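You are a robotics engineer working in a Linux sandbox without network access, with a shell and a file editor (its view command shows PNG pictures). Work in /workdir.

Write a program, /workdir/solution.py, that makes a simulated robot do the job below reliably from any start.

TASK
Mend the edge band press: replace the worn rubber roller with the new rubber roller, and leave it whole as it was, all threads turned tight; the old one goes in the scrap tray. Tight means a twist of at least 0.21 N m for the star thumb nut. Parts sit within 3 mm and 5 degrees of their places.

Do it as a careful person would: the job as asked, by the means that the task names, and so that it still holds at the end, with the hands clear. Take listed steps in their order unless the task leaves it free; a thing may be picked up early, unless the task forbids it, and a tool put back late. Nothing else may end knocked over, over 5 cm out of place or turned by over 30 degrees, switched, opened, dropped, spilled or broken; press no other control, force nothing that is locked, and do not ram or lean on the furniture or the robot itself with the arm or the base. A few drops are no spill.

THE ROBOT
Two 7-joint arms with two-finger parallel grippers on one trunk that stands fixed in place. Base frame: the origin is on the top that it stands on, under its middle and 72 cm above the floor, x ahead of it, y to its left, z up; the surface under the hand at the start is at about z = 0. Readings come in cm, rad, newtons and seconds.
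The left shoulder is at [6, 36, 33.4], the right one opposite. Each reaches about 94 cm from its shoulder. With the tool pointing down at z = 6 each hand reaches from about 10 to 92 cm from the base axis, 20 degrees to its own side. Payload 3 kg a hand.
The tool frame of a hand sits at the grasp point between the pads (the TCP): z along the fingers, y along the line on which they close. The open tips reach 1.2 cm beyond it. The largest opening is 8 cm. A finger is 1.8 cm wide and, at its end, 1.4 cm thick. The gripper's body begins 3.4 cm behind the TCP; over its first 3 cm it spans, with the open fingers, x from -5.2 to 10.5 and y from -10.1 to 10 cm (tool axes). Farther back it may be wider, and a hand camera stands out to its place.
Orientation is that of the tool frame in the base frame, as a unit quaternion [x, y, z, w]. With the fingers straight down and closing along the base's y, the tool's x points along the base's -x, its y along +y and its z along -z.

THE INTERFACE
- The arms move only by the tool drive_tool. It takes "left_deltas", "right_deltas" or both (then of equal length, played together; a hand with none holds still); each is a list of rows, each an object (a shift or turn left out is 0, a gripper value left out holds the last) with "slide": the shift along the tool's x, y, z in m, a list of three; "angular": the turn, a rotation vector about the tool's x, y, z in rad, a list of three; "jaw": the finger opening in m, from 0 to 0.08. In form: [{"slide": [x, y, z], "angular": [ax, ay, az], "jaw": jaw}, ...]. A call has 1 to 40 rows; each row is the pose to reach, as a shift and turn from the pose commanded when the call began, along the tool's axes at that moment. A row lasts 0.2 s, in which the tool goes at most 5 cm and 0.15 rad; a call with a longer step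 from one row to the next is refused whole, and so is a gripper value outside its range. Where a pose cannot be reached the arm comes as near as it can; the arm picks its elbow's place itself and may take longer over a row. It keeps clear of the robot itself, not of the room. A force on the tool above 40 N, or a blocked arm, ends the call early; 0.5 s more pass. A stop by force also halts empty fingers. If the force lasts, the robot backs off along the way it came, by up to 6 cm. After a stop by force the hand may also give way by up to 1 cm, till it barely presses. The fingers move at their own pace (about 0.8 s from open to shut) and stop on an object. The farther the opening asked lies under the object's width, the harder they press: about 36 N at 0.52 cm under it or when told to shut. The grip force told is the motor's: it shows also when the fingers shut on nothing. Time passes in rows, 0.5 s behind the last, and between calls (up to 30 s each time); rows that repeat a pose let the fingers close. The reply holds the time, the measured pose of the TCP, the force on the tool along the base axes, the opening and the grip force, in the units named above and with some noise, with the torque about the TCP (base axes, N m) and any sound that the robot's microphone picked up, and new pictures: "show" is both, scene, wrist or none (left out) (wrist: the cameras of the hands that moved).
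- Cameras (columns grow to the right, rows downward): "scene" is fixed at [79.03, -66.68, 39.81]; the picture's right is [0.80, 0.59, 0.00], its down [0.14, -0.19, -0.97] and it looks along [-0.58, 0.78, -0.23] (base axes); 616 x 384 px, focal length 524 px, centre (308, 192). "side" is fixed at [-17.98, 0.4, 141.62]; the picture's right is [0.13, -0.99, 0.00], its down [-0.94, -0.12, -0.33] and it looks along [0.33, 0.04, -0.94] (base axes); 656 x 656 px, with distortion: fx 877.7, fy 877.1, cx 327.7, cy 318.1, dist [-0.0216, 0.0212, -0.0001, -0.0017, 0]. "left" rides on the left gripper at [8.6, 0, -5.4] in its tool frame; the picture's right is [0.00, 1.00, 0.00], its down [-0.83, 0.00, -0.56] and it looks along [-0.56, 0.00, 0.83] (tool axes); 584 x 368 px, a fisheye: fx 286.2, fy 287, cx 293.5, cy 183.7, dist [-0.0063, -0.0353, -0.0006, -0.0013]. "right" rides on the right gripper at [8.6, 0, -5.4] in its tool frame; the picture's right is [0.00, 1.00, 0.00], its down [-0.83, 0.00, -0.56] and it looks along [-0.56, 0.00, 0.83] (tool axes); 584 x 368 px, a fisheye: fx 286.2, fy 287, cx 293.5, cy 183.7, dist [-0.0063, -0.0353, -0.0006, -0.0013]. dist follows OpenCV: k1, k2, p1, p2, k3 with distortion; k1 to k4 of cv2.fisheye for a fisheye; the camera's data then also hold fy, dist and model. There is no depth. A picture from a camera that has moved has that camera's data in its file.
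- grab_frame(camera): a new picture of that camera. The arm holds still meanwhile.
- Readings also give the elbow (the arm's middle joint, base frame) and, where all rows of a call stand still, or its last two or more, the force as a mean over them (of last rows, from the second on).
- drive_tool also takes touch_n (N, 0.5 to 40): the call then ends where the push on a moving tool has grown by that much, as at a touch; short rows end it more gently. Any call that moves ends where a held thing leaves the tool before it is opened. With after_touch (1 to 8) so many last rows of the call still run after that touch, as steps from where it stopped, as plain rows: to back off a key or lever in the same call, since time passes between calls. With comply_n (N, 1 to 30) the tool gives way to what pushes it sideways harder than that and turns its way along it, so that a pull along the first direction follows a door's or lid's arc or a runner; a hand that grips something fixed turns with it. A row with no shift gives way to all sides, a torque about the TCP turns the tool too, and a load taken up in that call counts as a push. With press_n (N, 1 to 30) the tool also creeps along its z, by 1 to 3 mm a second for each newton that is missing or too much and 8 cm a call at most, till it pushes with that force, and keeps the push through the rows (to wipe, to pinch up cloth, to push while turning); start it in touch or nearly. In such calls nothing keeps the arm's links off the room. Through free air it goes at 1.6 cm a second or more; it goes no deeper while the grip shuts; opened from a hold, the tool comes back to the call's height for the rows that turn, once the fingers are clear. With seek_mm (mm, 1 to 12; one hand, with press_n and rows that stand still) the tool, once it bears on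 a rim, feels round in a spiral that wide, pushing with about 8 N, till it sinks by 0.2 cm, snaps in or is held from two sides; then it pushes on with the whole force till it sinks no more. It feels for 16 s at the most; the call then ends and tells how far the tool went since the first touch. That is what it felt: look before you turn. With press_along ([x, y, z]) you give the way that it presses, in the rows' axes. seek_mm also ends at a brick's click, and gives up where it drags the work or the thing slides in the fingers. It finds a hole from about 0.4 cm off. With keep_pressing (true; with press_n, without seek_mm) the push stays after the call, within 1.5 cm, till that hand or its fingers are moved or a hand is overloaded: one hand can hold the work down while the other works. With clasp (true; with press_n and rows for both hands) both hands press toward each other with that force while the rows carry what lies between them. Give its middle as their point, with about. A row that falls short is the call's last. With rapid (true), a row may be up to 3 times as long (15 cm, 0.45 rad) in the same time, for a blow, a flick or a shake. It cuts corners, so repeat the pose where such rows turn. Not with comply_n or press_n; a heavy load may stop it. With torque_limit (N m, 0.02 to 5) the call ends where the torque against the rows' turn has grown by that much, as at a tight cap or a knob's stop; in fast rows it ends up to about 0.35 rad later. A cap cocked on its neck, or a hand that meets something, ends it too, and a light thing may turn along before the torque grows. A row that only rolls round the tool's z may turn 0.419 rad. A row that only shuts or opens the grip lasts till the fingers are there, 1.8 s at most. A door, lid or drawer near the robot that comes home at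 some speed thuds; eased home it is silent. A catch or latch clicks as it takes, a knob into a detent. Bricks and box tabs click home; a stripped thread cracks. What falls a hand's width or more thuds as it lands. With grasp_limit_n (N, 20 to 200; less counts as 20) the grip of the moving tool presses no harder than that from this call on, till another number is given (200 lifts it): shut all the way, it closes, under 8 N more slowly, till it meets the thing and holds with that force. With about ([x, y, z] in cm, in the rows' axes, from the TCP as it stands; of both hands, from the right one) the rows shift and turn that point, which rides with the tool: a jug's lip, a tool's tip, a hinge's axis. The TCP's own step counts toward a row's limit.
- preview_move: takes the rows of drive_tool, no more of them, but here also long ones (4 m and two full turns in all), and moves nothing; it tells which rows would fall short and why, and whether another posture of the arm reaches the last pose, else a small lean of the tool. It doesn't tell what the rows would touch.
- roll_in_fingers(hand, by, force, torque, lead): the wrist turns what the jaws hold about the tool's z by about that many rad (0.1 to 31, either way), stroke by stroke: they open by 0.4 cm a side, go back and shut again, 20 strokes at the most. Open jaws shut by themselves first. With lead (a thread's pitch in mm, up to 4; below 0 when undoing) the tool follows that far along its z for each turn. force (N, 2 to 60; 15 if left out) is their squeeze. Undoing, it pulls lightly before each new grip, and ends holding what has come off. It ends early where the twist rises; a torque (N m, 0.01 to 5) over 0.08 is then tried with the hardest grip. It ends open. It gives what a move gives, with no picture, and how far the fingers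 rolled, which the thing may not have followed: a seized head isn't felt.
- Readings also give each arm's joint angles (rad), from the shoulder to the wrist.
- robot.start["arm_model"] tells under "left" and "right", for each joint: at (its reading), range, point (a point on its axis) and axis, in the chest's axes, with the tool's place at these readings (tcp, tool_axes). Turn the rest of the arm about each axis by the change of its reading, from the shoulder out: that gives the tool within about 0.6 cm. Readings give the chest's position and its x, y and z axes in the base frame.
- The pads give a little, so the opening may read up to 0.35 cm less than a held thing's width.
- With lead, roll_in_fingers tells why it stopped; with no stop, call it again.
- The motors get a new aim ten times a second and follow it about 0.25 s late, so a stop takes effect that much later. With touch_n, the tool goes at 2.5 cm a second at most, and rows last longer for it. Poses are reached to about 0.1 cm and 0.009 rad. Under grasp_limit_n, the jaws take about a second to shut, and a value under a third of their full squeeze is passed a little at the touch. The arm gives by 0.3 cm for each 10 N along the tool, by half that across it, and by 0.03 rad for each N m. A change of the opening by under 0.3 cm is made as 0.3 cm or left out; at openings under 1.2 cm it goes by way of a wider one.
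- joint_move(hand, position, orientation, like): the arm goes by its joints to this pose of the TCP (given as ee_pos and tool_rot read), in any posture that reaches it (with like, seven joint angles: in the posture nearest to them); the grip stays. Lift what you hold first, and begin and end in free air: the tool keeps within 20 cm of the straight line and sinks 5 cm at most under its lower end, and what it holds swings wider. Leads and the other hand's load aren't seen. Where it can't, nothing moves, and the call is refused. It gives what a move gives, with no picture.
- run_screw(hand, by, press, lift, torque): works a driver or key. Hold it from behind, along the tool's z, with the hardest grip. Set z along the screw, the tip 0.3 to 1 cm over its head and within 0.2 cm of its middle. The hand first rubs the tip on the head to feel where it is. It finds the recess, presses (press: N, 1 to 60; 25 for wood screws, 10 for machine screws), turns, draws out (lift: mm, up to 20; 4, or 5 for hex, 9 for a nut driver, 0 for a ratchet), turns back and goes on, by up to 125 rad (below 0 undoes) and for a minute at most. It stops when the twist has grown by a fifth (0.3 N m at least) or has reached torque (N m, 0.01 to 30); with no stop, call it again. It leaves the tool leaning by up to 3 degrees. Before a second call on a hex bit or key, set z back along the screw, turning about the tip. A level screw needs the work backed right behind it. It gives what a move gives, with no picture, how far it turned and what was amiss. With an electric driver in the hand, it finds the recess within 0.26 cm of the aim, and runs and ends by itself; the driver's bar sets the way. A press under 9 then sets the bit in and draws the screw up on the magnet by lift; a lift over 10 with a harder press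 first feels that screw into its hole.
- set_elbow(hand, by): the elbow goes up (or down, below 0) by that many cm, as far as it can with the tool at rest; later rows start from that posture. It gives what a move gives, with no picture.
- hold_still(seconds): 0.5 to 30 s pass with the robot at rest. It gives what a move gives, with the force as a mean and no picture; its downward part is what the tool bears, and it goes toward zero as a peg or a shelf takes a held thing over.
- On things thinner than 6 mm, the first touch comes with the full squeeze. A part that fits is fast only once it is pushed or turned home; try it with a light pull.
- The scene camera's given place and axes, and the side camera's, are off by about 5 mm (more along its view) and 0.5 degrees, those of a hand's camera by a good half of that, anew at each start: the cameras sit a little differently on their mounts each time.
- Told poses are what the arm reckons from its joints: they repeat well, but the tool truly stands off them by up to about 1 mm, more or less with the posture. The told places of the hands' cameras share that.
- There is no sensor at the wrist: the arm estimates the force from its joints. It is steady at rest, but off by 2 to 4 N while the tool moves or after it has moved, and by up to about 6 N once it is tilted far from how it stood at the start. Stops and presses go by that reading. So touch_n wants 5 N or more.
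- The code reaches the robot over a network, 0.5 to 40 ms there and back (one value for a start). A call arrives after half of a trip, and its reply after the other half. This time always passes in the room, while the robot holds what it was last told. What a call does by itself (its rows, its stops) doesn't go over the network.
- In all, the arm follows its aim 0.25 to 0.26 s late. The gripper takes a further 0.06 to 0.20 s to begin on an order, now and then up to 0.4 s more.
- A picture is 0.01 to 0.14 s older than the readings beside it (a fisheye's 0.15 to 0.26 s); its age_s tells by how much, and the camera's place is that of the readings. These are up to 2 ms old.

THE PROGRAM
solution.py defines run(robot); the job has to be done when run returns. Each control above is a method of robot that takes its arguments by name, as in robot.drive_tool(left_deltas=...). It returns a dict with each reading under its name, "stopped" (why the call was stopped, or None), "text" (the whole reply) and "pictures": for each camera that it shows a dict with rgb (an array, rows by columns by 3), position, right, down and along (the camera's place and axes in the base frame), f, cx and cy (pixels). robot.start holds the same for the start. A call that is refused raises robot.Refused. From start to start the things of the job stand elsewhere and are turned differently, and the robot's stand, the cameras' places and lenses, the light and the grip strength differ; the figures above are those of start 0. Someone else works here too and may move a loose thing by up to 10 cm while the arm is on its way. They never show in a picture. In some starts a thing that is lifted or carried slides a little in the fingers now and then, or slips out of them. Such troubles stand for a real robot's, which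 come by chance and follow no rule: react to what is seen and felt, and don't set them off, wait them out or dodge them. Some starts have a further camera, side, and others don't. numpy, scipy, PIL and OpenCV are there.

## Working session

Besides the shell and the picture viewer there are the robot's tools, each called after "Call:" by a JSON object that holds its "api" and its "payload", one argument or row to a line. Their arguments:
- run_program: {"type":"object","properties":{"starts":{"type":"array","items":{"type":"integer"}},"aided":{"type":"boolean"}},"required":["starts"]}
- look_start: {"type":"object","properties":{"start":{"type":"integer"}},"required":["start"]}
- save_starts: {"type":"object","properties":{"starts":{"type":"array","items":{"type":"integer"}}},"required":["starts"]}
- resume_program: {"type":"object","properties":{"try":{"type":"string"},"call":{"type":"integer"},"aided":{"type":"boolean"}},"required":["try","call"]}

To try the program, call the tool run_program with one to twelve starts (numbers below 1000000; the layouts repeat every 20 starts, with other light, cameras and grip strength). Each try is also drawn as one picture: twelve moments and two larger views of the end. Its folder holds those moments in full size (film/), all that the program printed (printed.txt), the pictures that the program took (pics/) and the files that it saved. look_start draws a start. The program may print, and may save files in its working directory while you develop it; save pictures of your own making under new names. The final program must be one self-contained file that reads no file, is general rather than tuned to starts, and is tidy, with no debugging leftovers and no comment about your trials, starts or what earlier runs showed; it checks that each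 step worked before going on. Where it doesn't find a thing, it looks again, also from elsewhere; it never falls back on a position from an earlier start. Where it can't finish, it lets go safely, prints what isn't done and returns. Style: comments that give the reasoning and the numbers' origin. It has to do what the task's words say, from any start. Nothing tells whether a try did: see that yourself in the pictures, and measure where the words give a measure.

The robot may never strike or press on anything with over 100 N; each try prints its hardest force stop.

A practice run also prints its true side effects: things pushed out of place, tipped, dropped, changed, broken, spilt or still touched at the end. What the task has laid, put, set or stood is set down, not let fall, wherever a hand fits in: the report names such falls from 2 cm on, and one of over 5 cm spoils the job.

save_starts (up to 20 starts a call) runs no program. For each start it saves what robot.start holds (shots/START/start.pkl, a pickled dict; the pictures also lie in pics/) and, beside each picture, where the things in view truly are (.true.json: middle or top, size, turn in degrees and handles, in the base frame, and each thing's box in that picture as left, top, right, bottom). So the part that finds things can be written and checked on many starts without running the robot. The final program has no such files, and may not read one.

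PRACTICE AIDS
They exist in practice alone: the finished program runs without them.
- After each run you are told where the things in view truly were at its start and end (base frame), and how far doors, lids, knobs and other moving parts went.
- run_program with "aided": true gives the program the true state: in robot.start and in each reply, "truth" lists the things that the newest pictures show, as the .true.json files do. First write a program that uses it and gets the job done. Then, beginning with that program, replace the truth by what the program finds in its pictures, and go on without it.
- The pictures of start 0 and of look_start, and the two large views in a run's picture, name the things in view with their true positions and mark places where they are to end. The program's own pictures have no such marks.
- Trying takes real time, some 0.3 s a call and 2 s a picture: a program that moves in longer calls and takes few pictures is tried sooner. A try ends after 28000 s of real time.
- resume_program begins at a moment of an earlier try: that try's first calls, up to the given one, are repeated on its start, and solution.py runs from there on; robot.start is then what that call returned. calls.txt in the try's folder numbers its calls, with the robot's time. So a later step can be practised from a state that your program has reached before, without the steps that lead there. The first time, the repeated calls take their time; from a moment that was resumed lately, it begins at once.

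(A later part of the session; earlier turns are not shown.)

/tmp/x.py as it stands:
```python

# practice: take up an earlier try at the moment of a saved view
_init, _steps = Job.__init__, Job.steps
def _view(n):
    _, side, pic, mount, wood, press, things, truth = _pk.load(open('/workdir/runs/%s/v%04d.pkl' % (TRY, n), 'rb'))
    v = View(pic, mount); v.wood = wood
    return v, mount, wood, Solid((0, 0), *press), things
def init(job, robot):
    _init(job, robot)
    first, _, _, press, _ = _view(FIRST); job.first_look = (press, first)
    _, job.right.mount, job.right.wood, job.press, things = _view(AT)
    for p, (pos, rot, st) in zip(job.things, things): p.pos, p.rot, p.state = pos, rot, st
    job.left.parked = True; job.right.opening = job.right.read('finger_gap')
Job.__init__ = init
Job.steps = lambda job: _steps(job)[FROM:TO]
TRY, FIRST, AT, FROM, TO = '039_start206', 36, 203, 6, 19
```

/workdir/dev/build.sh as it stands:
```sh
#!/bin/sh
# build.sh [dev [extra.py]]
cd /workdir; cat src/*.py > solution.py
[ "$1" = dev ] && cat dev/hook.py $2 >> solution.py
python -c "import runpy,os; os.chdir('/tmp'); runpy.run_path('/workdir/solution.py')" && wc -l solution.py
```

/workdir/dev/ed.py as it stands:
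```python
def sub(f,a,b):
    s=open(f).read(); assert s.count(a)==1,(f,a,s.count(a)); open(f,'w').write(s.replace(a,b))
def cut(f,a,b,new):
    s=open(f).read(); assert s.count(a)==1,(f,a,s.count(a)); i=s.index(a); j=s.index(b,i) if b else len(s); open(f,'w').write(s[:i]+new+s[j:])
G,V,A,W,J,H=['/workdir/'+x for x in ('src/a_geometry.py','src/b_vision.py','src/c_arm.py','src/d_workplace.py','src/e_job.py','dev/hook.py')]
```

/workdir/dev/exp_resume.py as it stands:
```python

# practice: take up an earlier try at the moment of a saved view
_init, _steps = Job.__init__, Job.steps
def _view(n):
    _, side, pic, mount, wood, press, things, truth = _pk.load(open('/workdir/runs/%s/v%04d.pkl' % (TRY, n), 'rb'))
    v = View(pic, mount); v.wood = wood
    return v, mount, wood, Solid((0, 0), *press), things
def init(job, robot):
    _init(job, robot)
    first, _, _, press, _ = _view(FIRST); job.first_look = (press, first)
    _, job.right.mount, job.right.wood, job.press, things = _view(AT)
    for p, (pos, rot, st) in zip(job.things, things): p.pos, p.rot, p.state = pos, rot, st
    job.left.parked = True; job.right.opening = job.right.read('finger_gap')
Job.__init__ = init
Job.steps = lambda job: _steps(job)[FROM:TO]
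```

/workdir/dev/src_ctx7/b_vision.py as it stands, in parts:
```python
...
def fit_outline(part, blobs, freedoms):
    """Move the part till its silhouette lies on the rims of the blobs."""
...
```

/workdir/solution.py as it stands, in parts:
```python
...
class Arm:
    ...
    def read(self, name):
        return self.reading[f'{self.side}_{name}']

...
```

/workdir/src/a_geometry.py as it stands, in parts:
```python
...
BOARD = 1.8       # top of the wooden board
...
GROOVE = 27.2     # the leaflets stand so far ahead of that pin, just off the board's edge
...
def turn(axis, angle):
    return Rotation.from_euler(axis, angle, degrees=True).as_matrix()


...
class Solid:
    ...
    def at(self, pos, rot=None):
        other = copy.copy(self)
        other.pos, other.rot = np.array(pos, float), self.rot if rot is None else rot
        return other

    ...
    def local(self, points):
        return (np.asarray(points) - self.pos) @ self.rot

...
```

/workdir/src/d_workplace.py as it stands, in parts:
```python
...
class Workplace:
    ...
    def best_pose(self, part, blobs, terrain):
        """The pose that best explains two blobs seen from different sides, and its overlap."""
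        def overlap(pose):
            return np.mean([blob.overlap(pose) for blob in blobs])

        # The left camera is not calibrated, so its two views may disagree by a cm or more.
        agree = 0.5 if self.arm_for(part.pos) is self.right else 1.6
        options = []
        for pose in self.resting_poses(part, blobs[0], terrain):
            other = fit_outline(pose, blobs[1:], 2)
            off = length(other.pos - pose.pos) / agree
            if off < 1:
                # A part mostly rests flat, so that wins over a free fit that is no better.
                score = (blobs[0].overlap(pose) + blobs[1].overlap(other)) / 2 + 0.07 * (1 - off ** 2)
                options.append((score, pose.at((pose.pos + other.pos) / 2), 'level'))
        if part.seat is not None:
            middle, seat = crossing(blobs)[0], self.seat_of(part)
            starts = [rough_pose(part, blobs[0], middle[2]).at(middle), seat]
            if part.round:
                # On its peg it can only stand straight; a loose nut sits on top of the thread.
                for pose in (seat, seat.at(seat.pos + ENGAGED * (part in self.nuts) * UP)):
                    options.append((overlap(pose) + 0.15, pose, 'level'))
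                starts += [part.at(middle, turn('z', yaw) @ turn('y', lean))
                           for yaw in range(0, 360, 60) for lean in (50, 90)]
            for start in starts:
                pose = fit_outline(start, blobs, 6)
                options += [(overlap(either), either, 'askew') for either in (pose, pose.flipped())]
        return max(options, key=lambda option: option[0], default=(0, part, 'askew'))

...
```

Call:
{"api": "resume_program", "payload": {
  "try": "039_start206",
  "call": 203,
  "aided": true
}}

```text
start 206: the program ran to its end; ended at 650 s after 161 calls; force stops 0; side effects: none; picture: runs/043_start206/film.png
truly, at the start (base frame, cm): steel roller middle [22.9, 23.0, 6.8], turned -90.0 degrees; steel roller middle [22.9, 13.0, 6.8], turned -90.0 degrees; new rubber roller middle [15.1, 1.4, 3.8], turned 167.0 degrees; brass collar middle [22.9, 18.0, 8.8], turned -90.0 degrees; roller yoke middle [22.9, 18.0, 9.8], turned -90.0 degrees; spacer sleeve middle [22.9, 27.8, 11.1], turned -90.0 degrees; spacer sleeve middle [22.9, 8.2, 11.1], turned -90.0 degrees; finger guard middle [22.9, 18.0, 12.3], turned -90.0 degrees; star thumb nut middle [22.9, 27.8, 13.6], turned -90.0 degrees; star thumb nut middle [22.9, 8.2, 13.6], turned -90.0 degrees; worn rubber roller middle [22.9, 18.0, 6.2], turned -90.0 degrees; scrap top [27.2, -7.4, 2.2], turned 51.0 degrees; lid middle [76.0, 16.0, 23.6], turned 70.0 degrees; hinge leaflet middle [59.4, -4.5, 13.3], turned -90.0 degrees; white spirit bottle middle [76.0, 16.0, 12.2], turned 70.0 degrees; press leaflet middle [59.4, 40.5, 13.3], turned -90.0 degrees
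truly, at the end (base frame, cm): steel roller middle [22.9, 23.0, 6.8], turned -90.0 degrees; steel roller middle [22.9, 13.0, 6.8], turned -90.0 degrees; new rubber roller middle [15.1, 1.4, 3.8], turned 167.0 degrees; brass collar middle [22.9, 18.0, 8.8], turned -90.0 degrees; roller yoke middle [22.9, 18.0, 9.8], turned -90.0 degrees; spacer sleeve middle [50.4, 27.8, 1.0], turned -178.0 degrees; spacer sleeve middle [38.0, -7.9, 2.7], turned -141.0 degrees; finger guard middle [42.9, 18.0, 2.1], turned -90.0 degrees; star thumb nut middle [39.0, -1.9, 2.9], turned 157.0 degrees; star thumb nut middle [34.0, 1.1, 2.9], turned 134.0 degrees; worn rubber roller middle [22.9, 18.0, 6.2], turned -90.0 degrees; scrap top [27.2, -7.4, 2.2], turned 51.0 degrees; lid middle [76.0, 16.0, 23.6], turned 70.0 degrees
1 messages; last: Stopped, as the spacer sleeve is not to be found.  Not done: spacer sleeve taken off, yoke taken off, brass collar taken off, worn roller put in the s
```

```bash
cd /workdir; grep -E "^(EXAM spacer|SAY|DRAG|NOVIEW|Trace|LOWER spacer)|REFUSED|STEP.*spacer" runs/043_start206/log.txt | cut -c1-112 | head -30
```

```text
STEP 0 t0 take_off spacer sleeve
EXAM spacer sleeve True askew [49.92 27.45  2.8 ] lean 90 yaw 108.09 ('TRUE', [49.8, 27.3, 2.7], 90, -180.0, 'er
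EXAM spacer sleeve True askew [50.02 27.36  2.7 ] lean 40 yaw 57.55 ('TRUE', [49.8, 27.3, 2.7], 90, -180.0, 'err
DRAGGED spacer sleeve [50.6 28.2  2.7] True
EXAM spacer sleeve True askew [50.47 27.8   2.07] lean 54 yaw 64.83 ('TRUE', [50.3, 27.8, 2.2], 89, -178.0, 'err
DRAGGED spacer sleeve [48.9 28.5  2.1] True
EXAM spacer sleeve True askew [50.7  28.38  1.65] lean 38 yaw 0.07 ('TRUE', [50.4, 27.8, 1.6], 88, -177.0, 'err'
DRAGGED spacer sleeve [50.7 29.4  1.6] True
EXAM spacer sleeve False askew [50.7  29.38  1.65] lean 38 yaw 0.07 ('TRUE', [50.4, 27.8, 1.0], 90, -178.0, 'err
EXAM spacer sleeve False askew [16.38  8.88  2.7 ] lean 0 yaw -90.84 ('TRUE', [38.0, -7.9, 2.7], 0, -141.0, 'err
EXAM spacer sleeve False askew [17.37  8.17  2.7 ] lean 0 yaw -68.66 ('TRUE', [38.0, -7.9, 2.7], 0, -141.0, 'err
EXAM spacer sleeve False askew [50.23 17.36  2.7 ] lean 0 yaw -4.07 ('TRUE', [50.4, 27.8, 1.0], 90, -178.0, 'err
EXAM spacer sleeve False askew [13.6  43.74  0.9 ] lean 0 yaw 40.29 ('TRUE', [50.4, 27.8, 1.0], 90, -178.0, 'err
EXAM spacer sleeve False askew [30.94 -2.24  2.7 ] lean 0 yaw -8.03 ('TRUE', [38.0, -7.9, 2.7], 0, -141.0, 'err'
EXAM spacer sleeve False askew [13.9  42.33  2.7 ] lean 0 yaw 124.86 ('TRUE', [50.4, 27.8, 1.0], 90, -178.0, 'er
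SAY Stopped, as the spacer sleeve is not to be found.  Not done: spacer sleeve taken off, yoke taken off, brass 
```

```bash
cd /workdir; python - <<'EOF'
import sys; sys.path.insert(0,'dev')
from ed import *
sub(W, '''                starts += [part.at(middle, turn('z', yaw) @ turn('y', lean))
''', '''                if part not in self.nuts and self.press.local(middle)[0] > GROOVE - 1:
                    # A cylinder that has rolled into the groove can only lie along it.
                    pose = part.at(np.r_[middle[:2], BOARD + part.half[0]], self.press.rot @ turn('x', 90))
                    pose = fit_outline(pose, blobs, 2)
                    options.append((overlap(pose) + 0.15, pose, 'askew'))
                starts += [part.at(middle, turn('z', yaw) @ turn('y', lean))
''')
EOF
python /tmp/t.py | head -4; awk 'length>110 {print FILENAME": "FNR}' src/*.py; (cat dev/exp_resume.py; echo "TRY, FIRST, AT, FROM, TO = '039_start206', 36, 203, 6, 19") > /tmp/x.py; dev/build.sh dev /tmp/x.py
```

```text
20 24 0.81 askew [ 0.18  0.13 -0.25] 52 -95
77 81 0.92 askew [0.18 0.1  0.1 ] 90 -90
146 150 0.94 askew [0.21 0.08 0.1 ] 90 -90
91 77 0.91 askew [0.18 0.15 0.1 ] 90 -90
2112 solution.py
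```

Call:
{"api": "resume_program", "payload": {
  "try": "039_start206",
  "call": 203,
  "aided": true
}}

```text
start 206: the program ran to its end; ended at 1308 s after 548 calls; force stops 0; side effects: none; picture: runs/044_start206/film.png
truly, at the start (base frame, cm): steel roller middle [22.9, 23.0, 6.8], turned -90.0 degrees; steel roller middle [22.9, 13.0, 6.8], turned -90.0 degrees; new rubber roller middle [15.1, 1.4, 3.8], turned 167.0 degrees; brass collar middle [22.9, 18.0, 8.8], turned -90.0 degrees; roller yoke middle [22.9, 18.0, 9.8], turned -90.0 degrees; spacer sleeve middle [22.9, 27.8, 11.1], turned -90.0 degrees; spacer sleeve middle [22.9, 8.2, 11.1], turned -90.0 degrees; finger guard middle [22.9, 18.0, 12.3], turned -90.0 degrees; star thumb nut middle [22.9, 27.8, 13.6], turned -90.0 degrees; star thumb nut middle [22.9, 8.2, 13.6], turned -90.0 degrees; worn rubber roller middle [22.9, 18.0, 6.2], turned -90.0 degrees; scrap top [27.2, -7.4, 2.2], turned 51.0 degrees; lid middle [76.0, 16.0, 23.6], turned 70.0 degrees; hinge leaflet middle [59.4, -4.5, 13.3], turned -90.0 degrees; white spirit bottle middle [76.0, 16.0, 12.2], turned 70.0 degrees; press leaflet middle [59.4, 40.5, 13.3], turned -90.0 degrees
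truly, at the end (base frame, cm): steel roller middle [22.9, 23.0, 6.8], turned -90.0 degrees; steel roller middle [22.9, 13.0, 6.8], turned -90.0 degrees; new rubber roller middle [22.9, 18.0, 6.2], turned -173.0 degrees; brass collar middle [22.9, 18.0, 8.8], turned -61.0 degrees; roller yoke middle [23.0, 18.1, 9.8], turned -90.0 degrees; spacer sleeve middle [22.9, 27.9, 11.1], turned -149.0 degrees; spacer sleeve middle [23.0, 8.3, 11.1], turned -100.0 degrees; finger guard middle [23.0, 18.1, 12.3], turned -90.0 degrees; star thumb nut middle [22.9, 27.8, 13.6], turned 40.0 degrees; star thumb nut middle [22.9, 8.2, 13.6], turned 24.0 degrees; worn rubber roller middle [27.2, -7.3, 4.2], turned -150.0 degrees; scrap top [27.2, -7.4, 2.2], turned 51.0 degrees; lid middle [76.0, 16.0, 23.6], turned 70.0 degrees
3 messages; last: The press is mended, and the worn roller is in the scrap tray.
```

```bash
cd /workdir; grep -E "^(EXAM spacer|SAY|DRAG|NOVIEW|Trace|LOWER spacer)|REFUSED|STEP.*spacer" runs/044_start206/log.txt | cut -c1-112 | head -20
```

```text
STEP 0 t0 take_off spacer sleeve
EXAM spacer sleeve True askew [50.05 27.4   2.8 ] lean 90 yaw 0.09 ('TRUE', [49.8, 27.3, 2.7], 90, -180.0, 'err'
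EXAM spacer sleeve True askew [50.01 27.63  2.8 ] lean 90 yaw 88.78 ('TRUE', [49.8, 27.3, 2.7], 90, -180.0, 'err
SAY Trying again, as something is in the way of the fingers at the spacer sleeve.
EXAM spacer sleeve True askew [49.98 27.5   2.8 ] lean 90 yaw 108.14 ('TRUE', [49.8, 27.3, 2.7], 90, -180.0, 'er
EXAM spacer sleeve True askew [50.07 27.45  2.8 ] lean 90 yaw 0.09 ('TRUE', [49.8, 27.3, 2.7], 90, -180.0, 'err'
SAY Trying again, as something is in the way of the fingers at the yoke.
DRAGGED yoke [34.9 27.   2.2] True
STEP 330 t854 put_on spacer sleeve
EXAM spacer sleeve True askew [42.79  2.06  2.8 ] lean 90 yaw 87.39 ('TRUE', [42.8, 2.0, 2.8], 90, -180.0, 'err'
EXAM spacer sleeve True level [42.97  1.69  2.7 ] lean 0 yaw 7.10 ('TRUE', [42.9, 1.6, 2.7], 0, -120.0, 'err', a
LOWER spacer sleeve True [ 0.04 -0.02  0.04]
STEP 390 t940 put_on spacer sleeve
EXAM spacer sleeve True level [38.09 -7.83  2.7 ] lean 0 yaw -5.54 ('TRUE', [38.0, -7.9, 2.7], 0, -141.0, 'err',
LOWER spacer sleeve True [-0.04 -0.01  0.02]
SAY The press is mended, and the worn roller is in the scrap tray.
```

```bash
cd /workdir && dev/build.sh && awk 'length>110' src/*.py | head; wc -l solution.py; grep -n -i -E "truth|debug|trial|start [0-9]|open\(|pickle|earlier run|imwrite" solution.py | head -20; python -c "import ast;ast.parse(open('solution.py').read())" && python -m pyflakes solution.py 2>&1 | head
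```

```text
2009 solution.py
2009 solution.py
python3.13: No module named pyflakes
```

```bash
cd /workdir && sed -n 1,520p solution.py
```

```text
"""Replace the worn rubber roller of the edge band press.

The press is a stack on two studs and three pins: two star nuts, the finger
guard, two spacer sleeves, the yoke, the brass collar and the roller.  The
right hand takes the stack apart, lays the parts on the board, swaps the
roller and builds the stack up again.  The left hand serves the places that lie
too near the right shoulder.  All places come from the hand cameras.

Lengths are in cm and angles in degrees, in the robot's base frame, unless a
comment says otherwise.  The sizes of the press and its board were measured in
the hand cameras' pictures, those of the hand likewise and by touch.
"""
import contextlib
import copy
import functools
import itertools

import cv2
import numpy as np
from scipy.ndimage import map_coordinates
from scipy.optimize import least_squares
from scipy.spatial import ConvexHull
from scipy.spatial.transform import Rotation

UP = np.array([0.0, 0.0, 1.0])
BOARD = 1.8       # top of the wooden board
BASE = 3.8        # top of the press's green base
STUD = 9.8        # the studs stand this far to either side of the middle pin
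GROOVE = 27.2     # the leaflets stand so far ahead of that pin, just off the board's edge
PITCH = 0.125     # of the studs' thread
ENGAGED = 0.76    # length of thread in a tight nut, which makes 6.1 turns
FINGERTIP = 1.24  # the fingertips reach this far beyond the TCP
SLIDE = 1.2       # a held part may slide this far down in the fingers, unnoticed
# At the board the hand can tilt from -30 (the camera nearly touches) to 50 (its other side does).
TILTS = (0, -10, 10, -20, 20, -30, 30, 40, 50)


class Stuck(Exception):
    """A step cannot be finished; the text says which and why."""


class Mishap(Exception):
    """Something went otherwise than planned; the step can be tried again."""


class Slip(Mishap):
    """A part has left the fingers; last_seen is the part as it was held."""

    def __init__(self, arm, last_seen):
        super().__init__(f'the {last_seen.name} slipped out of the fingers')
        self.arm, self.last_seen = arm, last_seen


# ---------------------------------------------------------------- geometry

def turn(axis, angle):
    return Rotation.from_euler(axis, angle, degrees=True).as_matrix()


def spin(vector):
    """The rotation matrix of a rotation vector in rad."""
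    return Rotation.from_rotvec(vector).as_matrix()


def spin_between(start, end):
    """The rotation vector (rad, in the axes of start) from start to end."""
    return Rotation.from_matrix(start.T @ end).as_rotvec()


def down(yaw, tilt=0.0):
    """Fingers down, the camera looking towards yaw; tilt > 0 raises the camera."""
    return turn('z', yaw) @ np.diag([-1.0, 1.0, -1.0]) @ turn('y', tilt)


def heading(rot):
    """The yaw of a frame, read from its y axis, which a tilt leaves alone."""
    return np.degrees(np.arctan2(-rot[0, 1], rot[1, 1]))


def bearing(vector):
    """The yaw towards which a vector points."""
    return np.degrees(np.arctan2(vector[1], vector[0]))


def wrap(angle):
    return (angle + 180) % 360 - 180


def length(vector):
    return float(np.linalg.norm(vector))


def count_like(poses, pos, rot, distance, angle):
    """How many of the poses lie within a distance and an angle (rad) of this one."""
    return sum(length(place - pos) < distance and length(spin_between(turned, rot)) < angle
               for place, turned in poses)


def along_ring(corners, spacing):
    """Points at about this spacing round a closed polygon, none on a corner."""
    points = []
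    for a, b in zip(corners, np.roll(corners, -1, axis=0)):
        count = max(1, round(length(b - a) / spacing))
        points.append(a + np.outer((np.arange(count) + 0.5) / count, b - a))
    return np.vstack(points)


def circle(radius, x=0.0, y=0.0, z=0.0):
    angles = np.arange(24) * np.pi / 12
    return np.c_[x + radius * np.cos(angles), y + radius * np.sin(angles), np.full(24, z)]


def disc(radius):
    """A round mask with this radius in cells."""
    return cv2.getStructuringElement(cv2.MORPH_ELLIPSE, (2 * round(radius) + 1,) * 2)


def swept(points, shift):
    """The points at every cm or so of a shift."""
    return np.vstack([points + step for step in np.linspace(0 * shift, shift, int(length(shift)) + 2)])


class Solid:
    """A box (size x, y, z) or a cylinder about its z (size diameter, height)."""

    def __init__(self, size, pos=(0, 0, 0), rot=np.eye(3), colours=()):
        self.round = len(size) == 2
        self.half = np.array([size[0], *size] if self.round else size, float) / 2
        self.pos, self.rot, self.colours = np.array(pos, float), rot, colours

    def at(self, pos, rot=None):
        other = copy.copy(self)
        other.pos, other.rot = np.array(pos, float), self.rot if rot is None else rot
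        return other

    def shown(self):
        """The piece of it that has its colours."""
        return self

    def pieces(self):
        """The convex pieces that make it up."""
        return [self]

    def world(self, points):
        return self.pos + np.asarray(points) @ self.rot.T

    def local(self, points):
        return (np.asarray(points) - self.pos) @ self.rot

    def corners(self):
        if self.round:
            radius, _, z = self.half
            return self.world(np.vstack([circle(radius, z=z), circle(radius, z=-z)]))
        return self.world(self.half * list(itertools.product((-1, 1), repeat=3)))

    def cloud(self):
        """Points through the solid, closer together than a stud with its margin is wide."""
        axes = [np.linspace(-h, h, int(2 * h / 0.9) + 2) for h in self.half]
        points = np.stack(np.meshgrid(*axes), -1).reshape(-1, 3)
        if self.round:
            points = points[np.hypot(*points[:, :2].T) <= self.half[0]]
        return np.vstack([self.world(points), self.corners()])

    def outline(self, eye):
        """Points on the silhouette, counter-clockwise as seen from an eye above."""
        corners = self.corners()
        rays = corners - eye
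        hull = ConvexHull(rays[:, :2] / np.maximum(-rays[:, 2:], 0.1))
        return along_ring(corners[hull.vertices], 0.4)

    def top(self, x, y):
        """The height of the upper face over these places, 0 beside the solid."""
        faces = ConvexHull(self.corners()).equations
        rise = np.where(np.abs(faces[:, 2]) < 1e-6, 1e-6, faces[:, 2])
        z = -(faces[:, 3] + x[..., None] * faces[:, 0] + y[..., None] * faces[:, 1]) / rise
        upper, lower = z[..., rise > 0].min(-1), z[..., rise < 0].max(-1)
        return np.where(upper >= lower, upper, 0)


class Part(Solid):
    """A loose thing.  Its x is the width that the fingers span, its z points up.

    seat is its middle in the frame of the press, and spot the place in that frame near
    which it is laid by.  grip is the height of the TCP over its underside, and marks are
    dark shapes on its top (stripes or holes).  ledges are the heights over its seat at
    which a long part meets the tip or the shoulder of a peg.
    """
    EITHER_WAY_UP = True
    HIDDEN_BY = ()  # its own colours that may cover the piece which is looked for
    APART = 70      # two views that differ by this much in yaw tell how it lies
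    # Each lean at which it rests, from how far off it safely falls back to that, and the cost.
    # A cylinder as high as it is wide topples from 45 on; on its side it needs one more go.
    LEANS = ((0, 31, 0), (90, 31, 10), (180, 31, 4))

    def __init__(self, name, size, colours, seat=None, spot=None, grip=None, marks=(), ledges=()):
        super().__init__(size, colours=colours)
        self.name, self.seat, self.spot, self.grip, self.marks = name, seat, spot, grip, marks
        self.width, self.ledges = size[0], ledges
        # seated: on its studs or pin.  level: upright on a flat surface.  askew: in any
        # other pose, or known only roughly.  unknown: in the hand, or yet to be found.
        self.state = 'unknown'
        self.seen_from = None    # the yaw of the look that last measured it
        self.overturned = False  # the guard with its stripes down; its pose is kept upright

    def put(self, pose, state):
        self.pos, self.rot, self.state = pose.pos, pose.rot, state

    def lean(self):
        return np.degrees(np.arccos(np.clip(self.rot[2, 2], -1, 1)))

    def flipped(self):
        """The other way up, with the same silhouette."""
        other = self.at(self.pos, self.rot @ turn('y', 180))
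        return other.at(self.pos + self.shown().pos - other.shown().pos)

    def credit(self, view):
        """What speaks for this pose besides its outline, in shares of that."""
        return 0.0

    def rests(self, yaw):
        """The ways it may lie on a flat surface: its turn and the height of its middle."""
        ways = [(turn('z', yaw), self.half[2])]
        if self.round:
            ways += [(turn('z', a) @ turn('y', 90), self.half[0]) for a in (0, 45, 90, 135)]
        return ways

    def rightings(self, axis):
        """The tilts at which to let go of a round part with this axis in the tool frame.

        Returns (cost, tilt), the best first.
        """
        options = []
        for tilt in TILTS:
            lean = np.degrees(np.arccos(np.clip(down(0, tilt)[2] @ axis, -1, 1)))
            options += [(cost + abs(lean - rest) / 15 + abs(tilt) / 100, tilt)
                        for rest, safe, cost in self.LEANS if abs(lean - rest) < safe]
        return sorted(options)

    def settled(self, terrain):
        """The part as it comes to rest when it is let go like this."""
        axis = self.rot[:, 2]
        if not self.round:
            rot = turn('z', heading(self.rot))
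        elif abs(axis[2]) > 0.7:
            rot = np.eye(3) if axis[2] > 0 or self.EITHER_WAY_UP else turn('y', 180)
        else:
            rot = turn('z', bearing(axis)) @ turn('y', 90)
        height = self.half[2] if abs(rot[2, 2]) > 0.5 else self.half[0]
        return self.at(np.r_[self.pos[:2], terrain.height(self.pos) + height], rot)

    def span(self, rot):
        """What the fingers span with the hand turned so: its width, or else end to end."""
        return 2 * self.half[2] if abs(self.rot[:, 2] @ rot[:, 1]) > 0.7 else self.width

    def holds(self):
        """Poses of the hand that grip the part: (cost, position, turn, room to go higher)."""
        top_grip = self.world([0, 0, self.grip - self.half[2]])
        # The pads must cover 0.38 of its side at the least.
        room = 2 * self.half[2] + FINGERTIP - 0.38 - self.grip
        if not self.round:
            return [(abs(off), top_grip + off * self.rot[:, 1], self.rot @ down(yaw), room)
                    for yaw in (90, -90) for off in (0, -2.5, 2.5)]
        if self.lean() < 12:
            # Beside something high there may be room only for a hand that leans away.
            tilts = (0,) if self.state == 'seated' else (0, -20, 20, -30, 30, 40)
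            return [(abs(tilt) / 5, top_grip, down(yaw, tilt), room)
                    for yaw in range(0, 360, 10) for tilt in tilts]
        # It lies or leans: close across its axis, tilted so that it can be stood up.  If it
        # lies against something, its ends may be all that is free.  The fingertips must pass
        # the widest place of a round side by 0.3; a side that stands upright needs less.
        axis = self.rot[:, 2]
        if self.lean() > 168:
            turns, room = range(0, 360, 20), 1.1
        else:
            turns, room = (0, 180, 90, 270) if abs(axis[2]) < 0.25 else (0, 180), 0.95
        rots = [down(bearing(axis) + more, tilt) for more in turns for tilt in TILTS]
        costs = [self.rightings(axis @ rot)[0][0] + 2 * abs(axis @ rot[:, 1]) for rot in rots]
        return [(cost, self.shown().pos, rot, room) for cost, rot in zip(costs, rots)]


class Nut(Part):
    EITHER_WAY_UP = False
    HIDDEN_BY = ('black',)
    APART = 170  # from the side that it leans towards, it looks upright
    # It topples off its narrow hub from 31 on, and off its wide star only from 68 on.
    LEANS = ((0, 21, 0), (47, 26, 10), (90, 21, 10), (180, 70, 20))
    STROKES = 9        # of the wrist, each 0.75 of a turn, cover the 6.1 turns of its thread
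    strokes = STROKES  # how many of them it would take now to get it off

    def shown(self):
        """Only the star is red; the hub under it is black.  The lobes' hull is 3.1 across."""
        return Solid((3.1, 1.1), self.world([0, 0, 0.5]), self.rot, self.colours)

    def credit(self, view):
        """The hub should show black where the star does not hide it.

        A leaning nut may look much like an upright one, so that must fit better than by chance.
        """
        whole = view.cover([Solid((1.6, 1.0), self.world([0, 0, -0.55]), self.rot).outline(view.eye)])
        star_in_front = self.rot[:, 2] @ (view.eye - self.pos) > 0
        hub = whole & ~(view.cover([self.shown().outline(view.eye)]) & star_in_front)
        votes = (view.coloured(self.HIDDEN_BY)[hub] - 0.5).sum() / max(whole.sum(), 1)
        return 0.5 * votes - 0.02 * (20 < self.lean() < 70)

    def rests(self, yaw):
        """It can also lean on its hub and two lobes, or lie on the lobes alone."""
        sides = [(turn('z', yaw) @ turn('y', lean), height)
                 for yaw in range(0, 360, 45) for lean, height in ((47, 1.3), (90, 1.5))]
        return [(np.eye(3), self.half[2]), (turn('y', 180), self.half[2]), *sides]


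class Sleeve(Part):
    def credit(self, view):
        """Its outline is much the same however it lies, but its bore is darker than its end."""
        bore, end = (np.median(view.light(self.world(circle(radius, z=self.half[2]))))
                     for radius in (0.15, 0.7))
        sight = view.eye - self.pos
        return 0.15 * (bore < end - 0.4 and self.rot[:, 2] @ sight > 0.6 * length(sight))


class Tray(Part):
    def pieces(self):
        x, y, z = 2 * self.half
        walls = [((0.6, y, z), (side * (x - 0.6) / 2, 0, 0)) for side in (-1, 1)]
        walls += [((x, 0.6, z), (0, side * (y - 0.6) / 2, 0)) for side in (-1, 1)]
        floor = ((x, y, 0.4), (0, 0, 0.2 - z / 2))
        return [Solid(size, self.world(pos), self.rot) for size, pos in (*walls, floor)]

    def contains(self, part):
        return bool(np.all(np.abs(self.local(part.pos)) < self.half + (-1, -1, 0.2)))

    def rests(self, yaw):
        """It is nearly square, so its blob does not tell which way it is turned."""
        return [(turn('z', yaw + more), self.half[2]) for more in (0, 45, 90, 135)]


def guard_stripes():
    """The guard's six slanted stripes, counter-clockwise."""
    corners = np.array([(-1, -1), (1, -1), (1, 1), (-1, 1)]) * (2.0, 0.483)
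    return [np.array([(x, y + (k - 2.5) * 2.25 - 0.3125 * x, 0.25) for x, y in corners])
            for k in range(6)]


def press_fixtures():
    """What stays on the board, in the frame of the press: x ahead, y along the yoke."""
    bright, shaded = ('steel',), ('steel', 'black')
    solids = [Solid((37, 86, BOARD), (10, 0, BOARD / 2)),                          # board with groove
              Solid((11, 25, BASE), (-0.5, 0, BASE / 2)),
              Solid((3.2, 24.4, 0.1), (-4.2, 0, BASE), colours=('steel', 'red')),  # FEED plate
              Solid((0.8, 6.7), (0, 0, 7.15), colours=bright),                     # middle pin
              Solid((1.0, 2.0), (-3, -19.5, 2.8), colours=('brown',)),             # peg
              Solid((1.5, 12, 2.0), (13, 27, 2.8), colours=('brown',)),            # row of pegs
              Solid((15, 14, 1.2), (1, 28, 2.4), colours=('brown',)),              # two battens
              Solid((33, 90, 0.4), (36.5, 0, 13.1), turn('y', -54))]               # leaflets
    for side in (-1, 1):
        solids += [Solid((4.4, 5.6), (0, 5 * side, 6.6), colours=shaded),          # steel roller
                   Solid((0.8, 1.1), (0, 5 * side, 9.95), colours=bright),         # its pin
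                   Solid((1.6, 5.6), (0, STUD * side, 6.6), colours=shaded),       # post
                   Solid((0.8, 4.4), (0, STUD * side, 11.6), colours=bright)]      # stud
    return solids


# The robot's own fixed parts: the camera pole with its clamp, and the feet of both arms.
TALL, CEILING = 100, 60  # too high to be passed over, and the highest that a path may go
ROBOT = [Solid((6, TALL), (0, 0, TALL / 2)), Solid((15, 13), (0, 0, 6.5), colours=('steel', 'black')),
         *(Solid((10, TALL), (6, y, TALL / 2)) for y in (-36, 36)),
         *(Solid((17, 14), (6, y, 7), colours=('steel', 'black')) for y in (-36, 36))]

# The hand without its fingers, in the tool frame: palm, side box, camera with stalk, wrist.
# It is taken 0.25 lower than it is, for safety.
CAMERA = np.array([8.6, 0, -5.4])
HAND = (0, 0, 0.25) + np.vstack([solid.cloud() for solid in (
    Solid((4.2, 20.2, 7.6), (0, 0, -7.2)), Solid((3.2, 3.6, 6), (-3.6, 0, -7.4)),
    Solid((2.6, 3.0, 2.6), (9.2, 0, -6.5), turn('y', -34)),
    Solid((6, 2, 1), (5, 0, -8.2), turn('y', -20)), Solid((10, 10), (0, 0, -16)))])


@functools.cache
def hand_cloud(opening):
    """The hand with its fingers, which are 1.4 thick at the end and spread above."""
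    fingers = [Solid(size, (0, side * (opening / 2 + out), z)).cloud() for side in (-1, 1)
               for size, out, z in (((1.8, 1.4, 1.8), 0.7, FINGERTIP - 0.9),
                                    ((2.0, 2.4, 2.8), 1.5, -2.0))]
    return np.vstack([HAND, *fingers])


class Terrain:
    """The height of the highest thing over each place, with all things widened by a margin.

    The hand always comes from above, so this tells how low it may go anywhere.
    """
    CELL = 0.2
    ORIGIN = np.array([-10.0, -80.0])
    SHAPE = (450, 850)

    def __init__(self, solids):
        self.heights = {0: np.zeros(self.SHAPE, np.float32)}
        for solid in solids:
            corners = solid.corners()
            (i0, i1), (j0, j1) = self.cells(np.array([corners.min(0), corners.max(0)]))
            i, j = np.mgrid[i0:i1 + 1, j0:j1 + 1]
            top = solid.top(self.ORIGIN[0] + i * self.CELL, self.ORIGIN[1] + j * self.CELL)
            self.heights[0][i, j] = np.maximum(self.heights[0][i, j], top)

    def cells(self, points):
        index = np.rint((points[..., :2] - self.ORIGIN) / self.CELL).astype(int)
        index = np.clip(index, 0, np.array(self.SHAPE) - 1)
        return index[..., 0], index[..., 1]

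    def height(self, points, margin=0):
        """A margin below 0 makes the things narrower."""
        if margin not in self.heights:
            change = cv2.dilate if margin > 0 else cv2.erode
            self.heights[margin] = change(self.heights[0], disc(abs(margin) / self.CELL))
        return self.heights[margin][self.cells(points)]

    def clearance(self, points, margin=0):
        """How far the points could sink together before one touches."""
        return float((points[:, 2] - self.height(points, margin)).min())


# ------------------------------------------------------------------ vision

# Colours as log(R/G), log(B/G) and log(G), each less the wood's, so that the light and
# the camera's colour cast drop out.  Brightness counts little, since shadows change it.
COLOURS = {'wood': [(0, 0, 0), (0.04, -0.04, -0.7)],
           'red': [(0.6, 0.22, -0.4), (1.0, 0.15, -0.9)],
           'orange': [(0.66, -0.55, -0.5)],
           'yellow': [(0.1, -1.25, 0), (0.16, -0.8, -0.6), (-0.1, -0.4, 0.6), (-0.24, 0, 0.7)],
           'green': [(-0.75, 0.05, -0.6), (-0.5, 0, -0.8)],
           'blue': [(-0.5, 0.7, -0.6)],
           'brown': [(0.3, 0.05, -1.3)],
           'steel': [(-0.14, 0.24, -0.1), (-0.2, 0.32, 0.6)],
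           'black': [(-0.1, 0.22, -1.2), (-0.1, 0.22, -2.0), (0.04, -0.02, -1.8)]}
COLOUR_WEIGHTS = np.array([1, 1, 0.3], np.float32)
FINGER_ROW = 248  # the fingers show below this row of a hand camera's picture


class View:
    """A picture of a hand camera, with the correction of that camera's mount."""

    def __init__(self, picture, mount):
        self.picture = picture
        self.rgb = picture['rgb'].astype(np.float32)
        logs = np.log(cv2.GaussianBlur(self.rgb, (0, 0), 0.7) + 4)
        red, green, blue = cv2.split(logs)
        self.tint = cv2.merge([red - green, blue - green, green])
        self.wood = None  # the wood's tint in this picture
        self.yaw = None   # of the hand
        self.coloured = functools.cache(self.coloured)
        self.correct(mount)

    def correct(self, mount):
        """mount: the camera's shift (cm) and turn (rad) in its own axes."""
        told = np.array([self.picture[axis] for axis in ('right', 'down', 'along')])
        self.eye = self.picture['position'] + mount[:3] @ told
        self.axes = spin(mount[3:]) @ told

    def bend(self, angle):
        """The fisheye's image radius, in focal lengths, at an angle off its axis."""
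        return angle * np.polyval([*self.picture['dist'][::-1], 1], angle ** 2)

    def project(self, points):
        seen = (np.asarray(points) - self.eye) @ self.axes.T
        radius = np.linalg.norm(seen[..., :2], axis=-1, keepdims=True) + 1e-9
        flat = seen[..., :2] / radius * self.bend(np.arctan2(radius, seen[..., 2:]))
        lens = self.picture
        return flat * (lens['f'], lens['fy']) + (lens['cx'], lens['cy'])

    def rays(self, pixels):
        lens = self.picture
        flat = (np.asarray(pixels) - (lens['cx'], lens['cy'])) / (lens['f'], lens['fy'])
        radius = np.linalg.norm(flat, axis=-1, keepdims=True) + 1e-9
        angles = np.linspace(0, 1.4, 200)
        angle = np.interp(radius, self.bend(angles), angles)
        return np.concatenate([flat / radius * np.sin(angle), np.cos(angle)], -1) @ self.axes

    def on_plane(self, pixels, z):
        rays = self.rays(pixels)
        return self.eye + rays * (self.eye[2] - z) / np.maximum(-rays[..., 2:], 1e-3)

    def inside(self, pixels):
        """Which pixels lie above the fingers and within the fisheye's circle."""
        off_axis = np.hypot(pixels[..., 0] - self.picture['cx'], pixels[..., 1] - self.picture['cy'])
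        return (pixels[..., 1] > 2) & (pixels[..., 1] < FINGER_ROW) & (off_axis < 280)

    def pixels(self):
        return np.dstack(np.mgrid[:self.rgb.shape[0], :self.rgb.shape[1]][::-1])

    def light(self, points):
        """The logarithm of the brightness at these points."""
        return sample(self.tint[..., 2], self.project(points))[..., 0]

    def coloured(self, colours):
        """The mask of the pixels that are nearer to these colours than to any other."""
        nearest = {True: np.inf, False: np.inf}
        for name, shades in COLOURS.items():
            for shade in shades:
                away = (((self.tint - np.float32(self.wood + shade)) * COLOUR_WEIGHTS) ** 2).sum(-1)
                nearest[name in colours] = np.minimum(nearest[name in colours], away)
        return nearest[True] < nearest[False]

    def cover(self, rings):
        """The mask of the pixels within these closed rings of points."""
        mask = np.zeros(self.rgb.shape[:2], np.uint8)
        for ring in rings:
            cv2.fillPoly(mask, [np.rint(self.project(ring) * 16).astype(np.int32)], 1, shift=4)
        return mask > 0

    def shows(self, solid):
        """The share of a solid's silhouette that has the solid's colours."""
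        drawn = self.cover([solid.shown().outline(self.eye)]) & self.inside(self.pixels())
        return self.coloured(solid.colours)[drawn].mean() if drawn.any() else 0.0

    def edges(self, ring, reach):
        """Find a colour step within reach (pixels) across a ring, at each of its points.

        Returns where the steps lie, the ring's outward normals, and the colours on the
        inner and outer side.  A step lies where the two colours are mixed half and half.
        """
```

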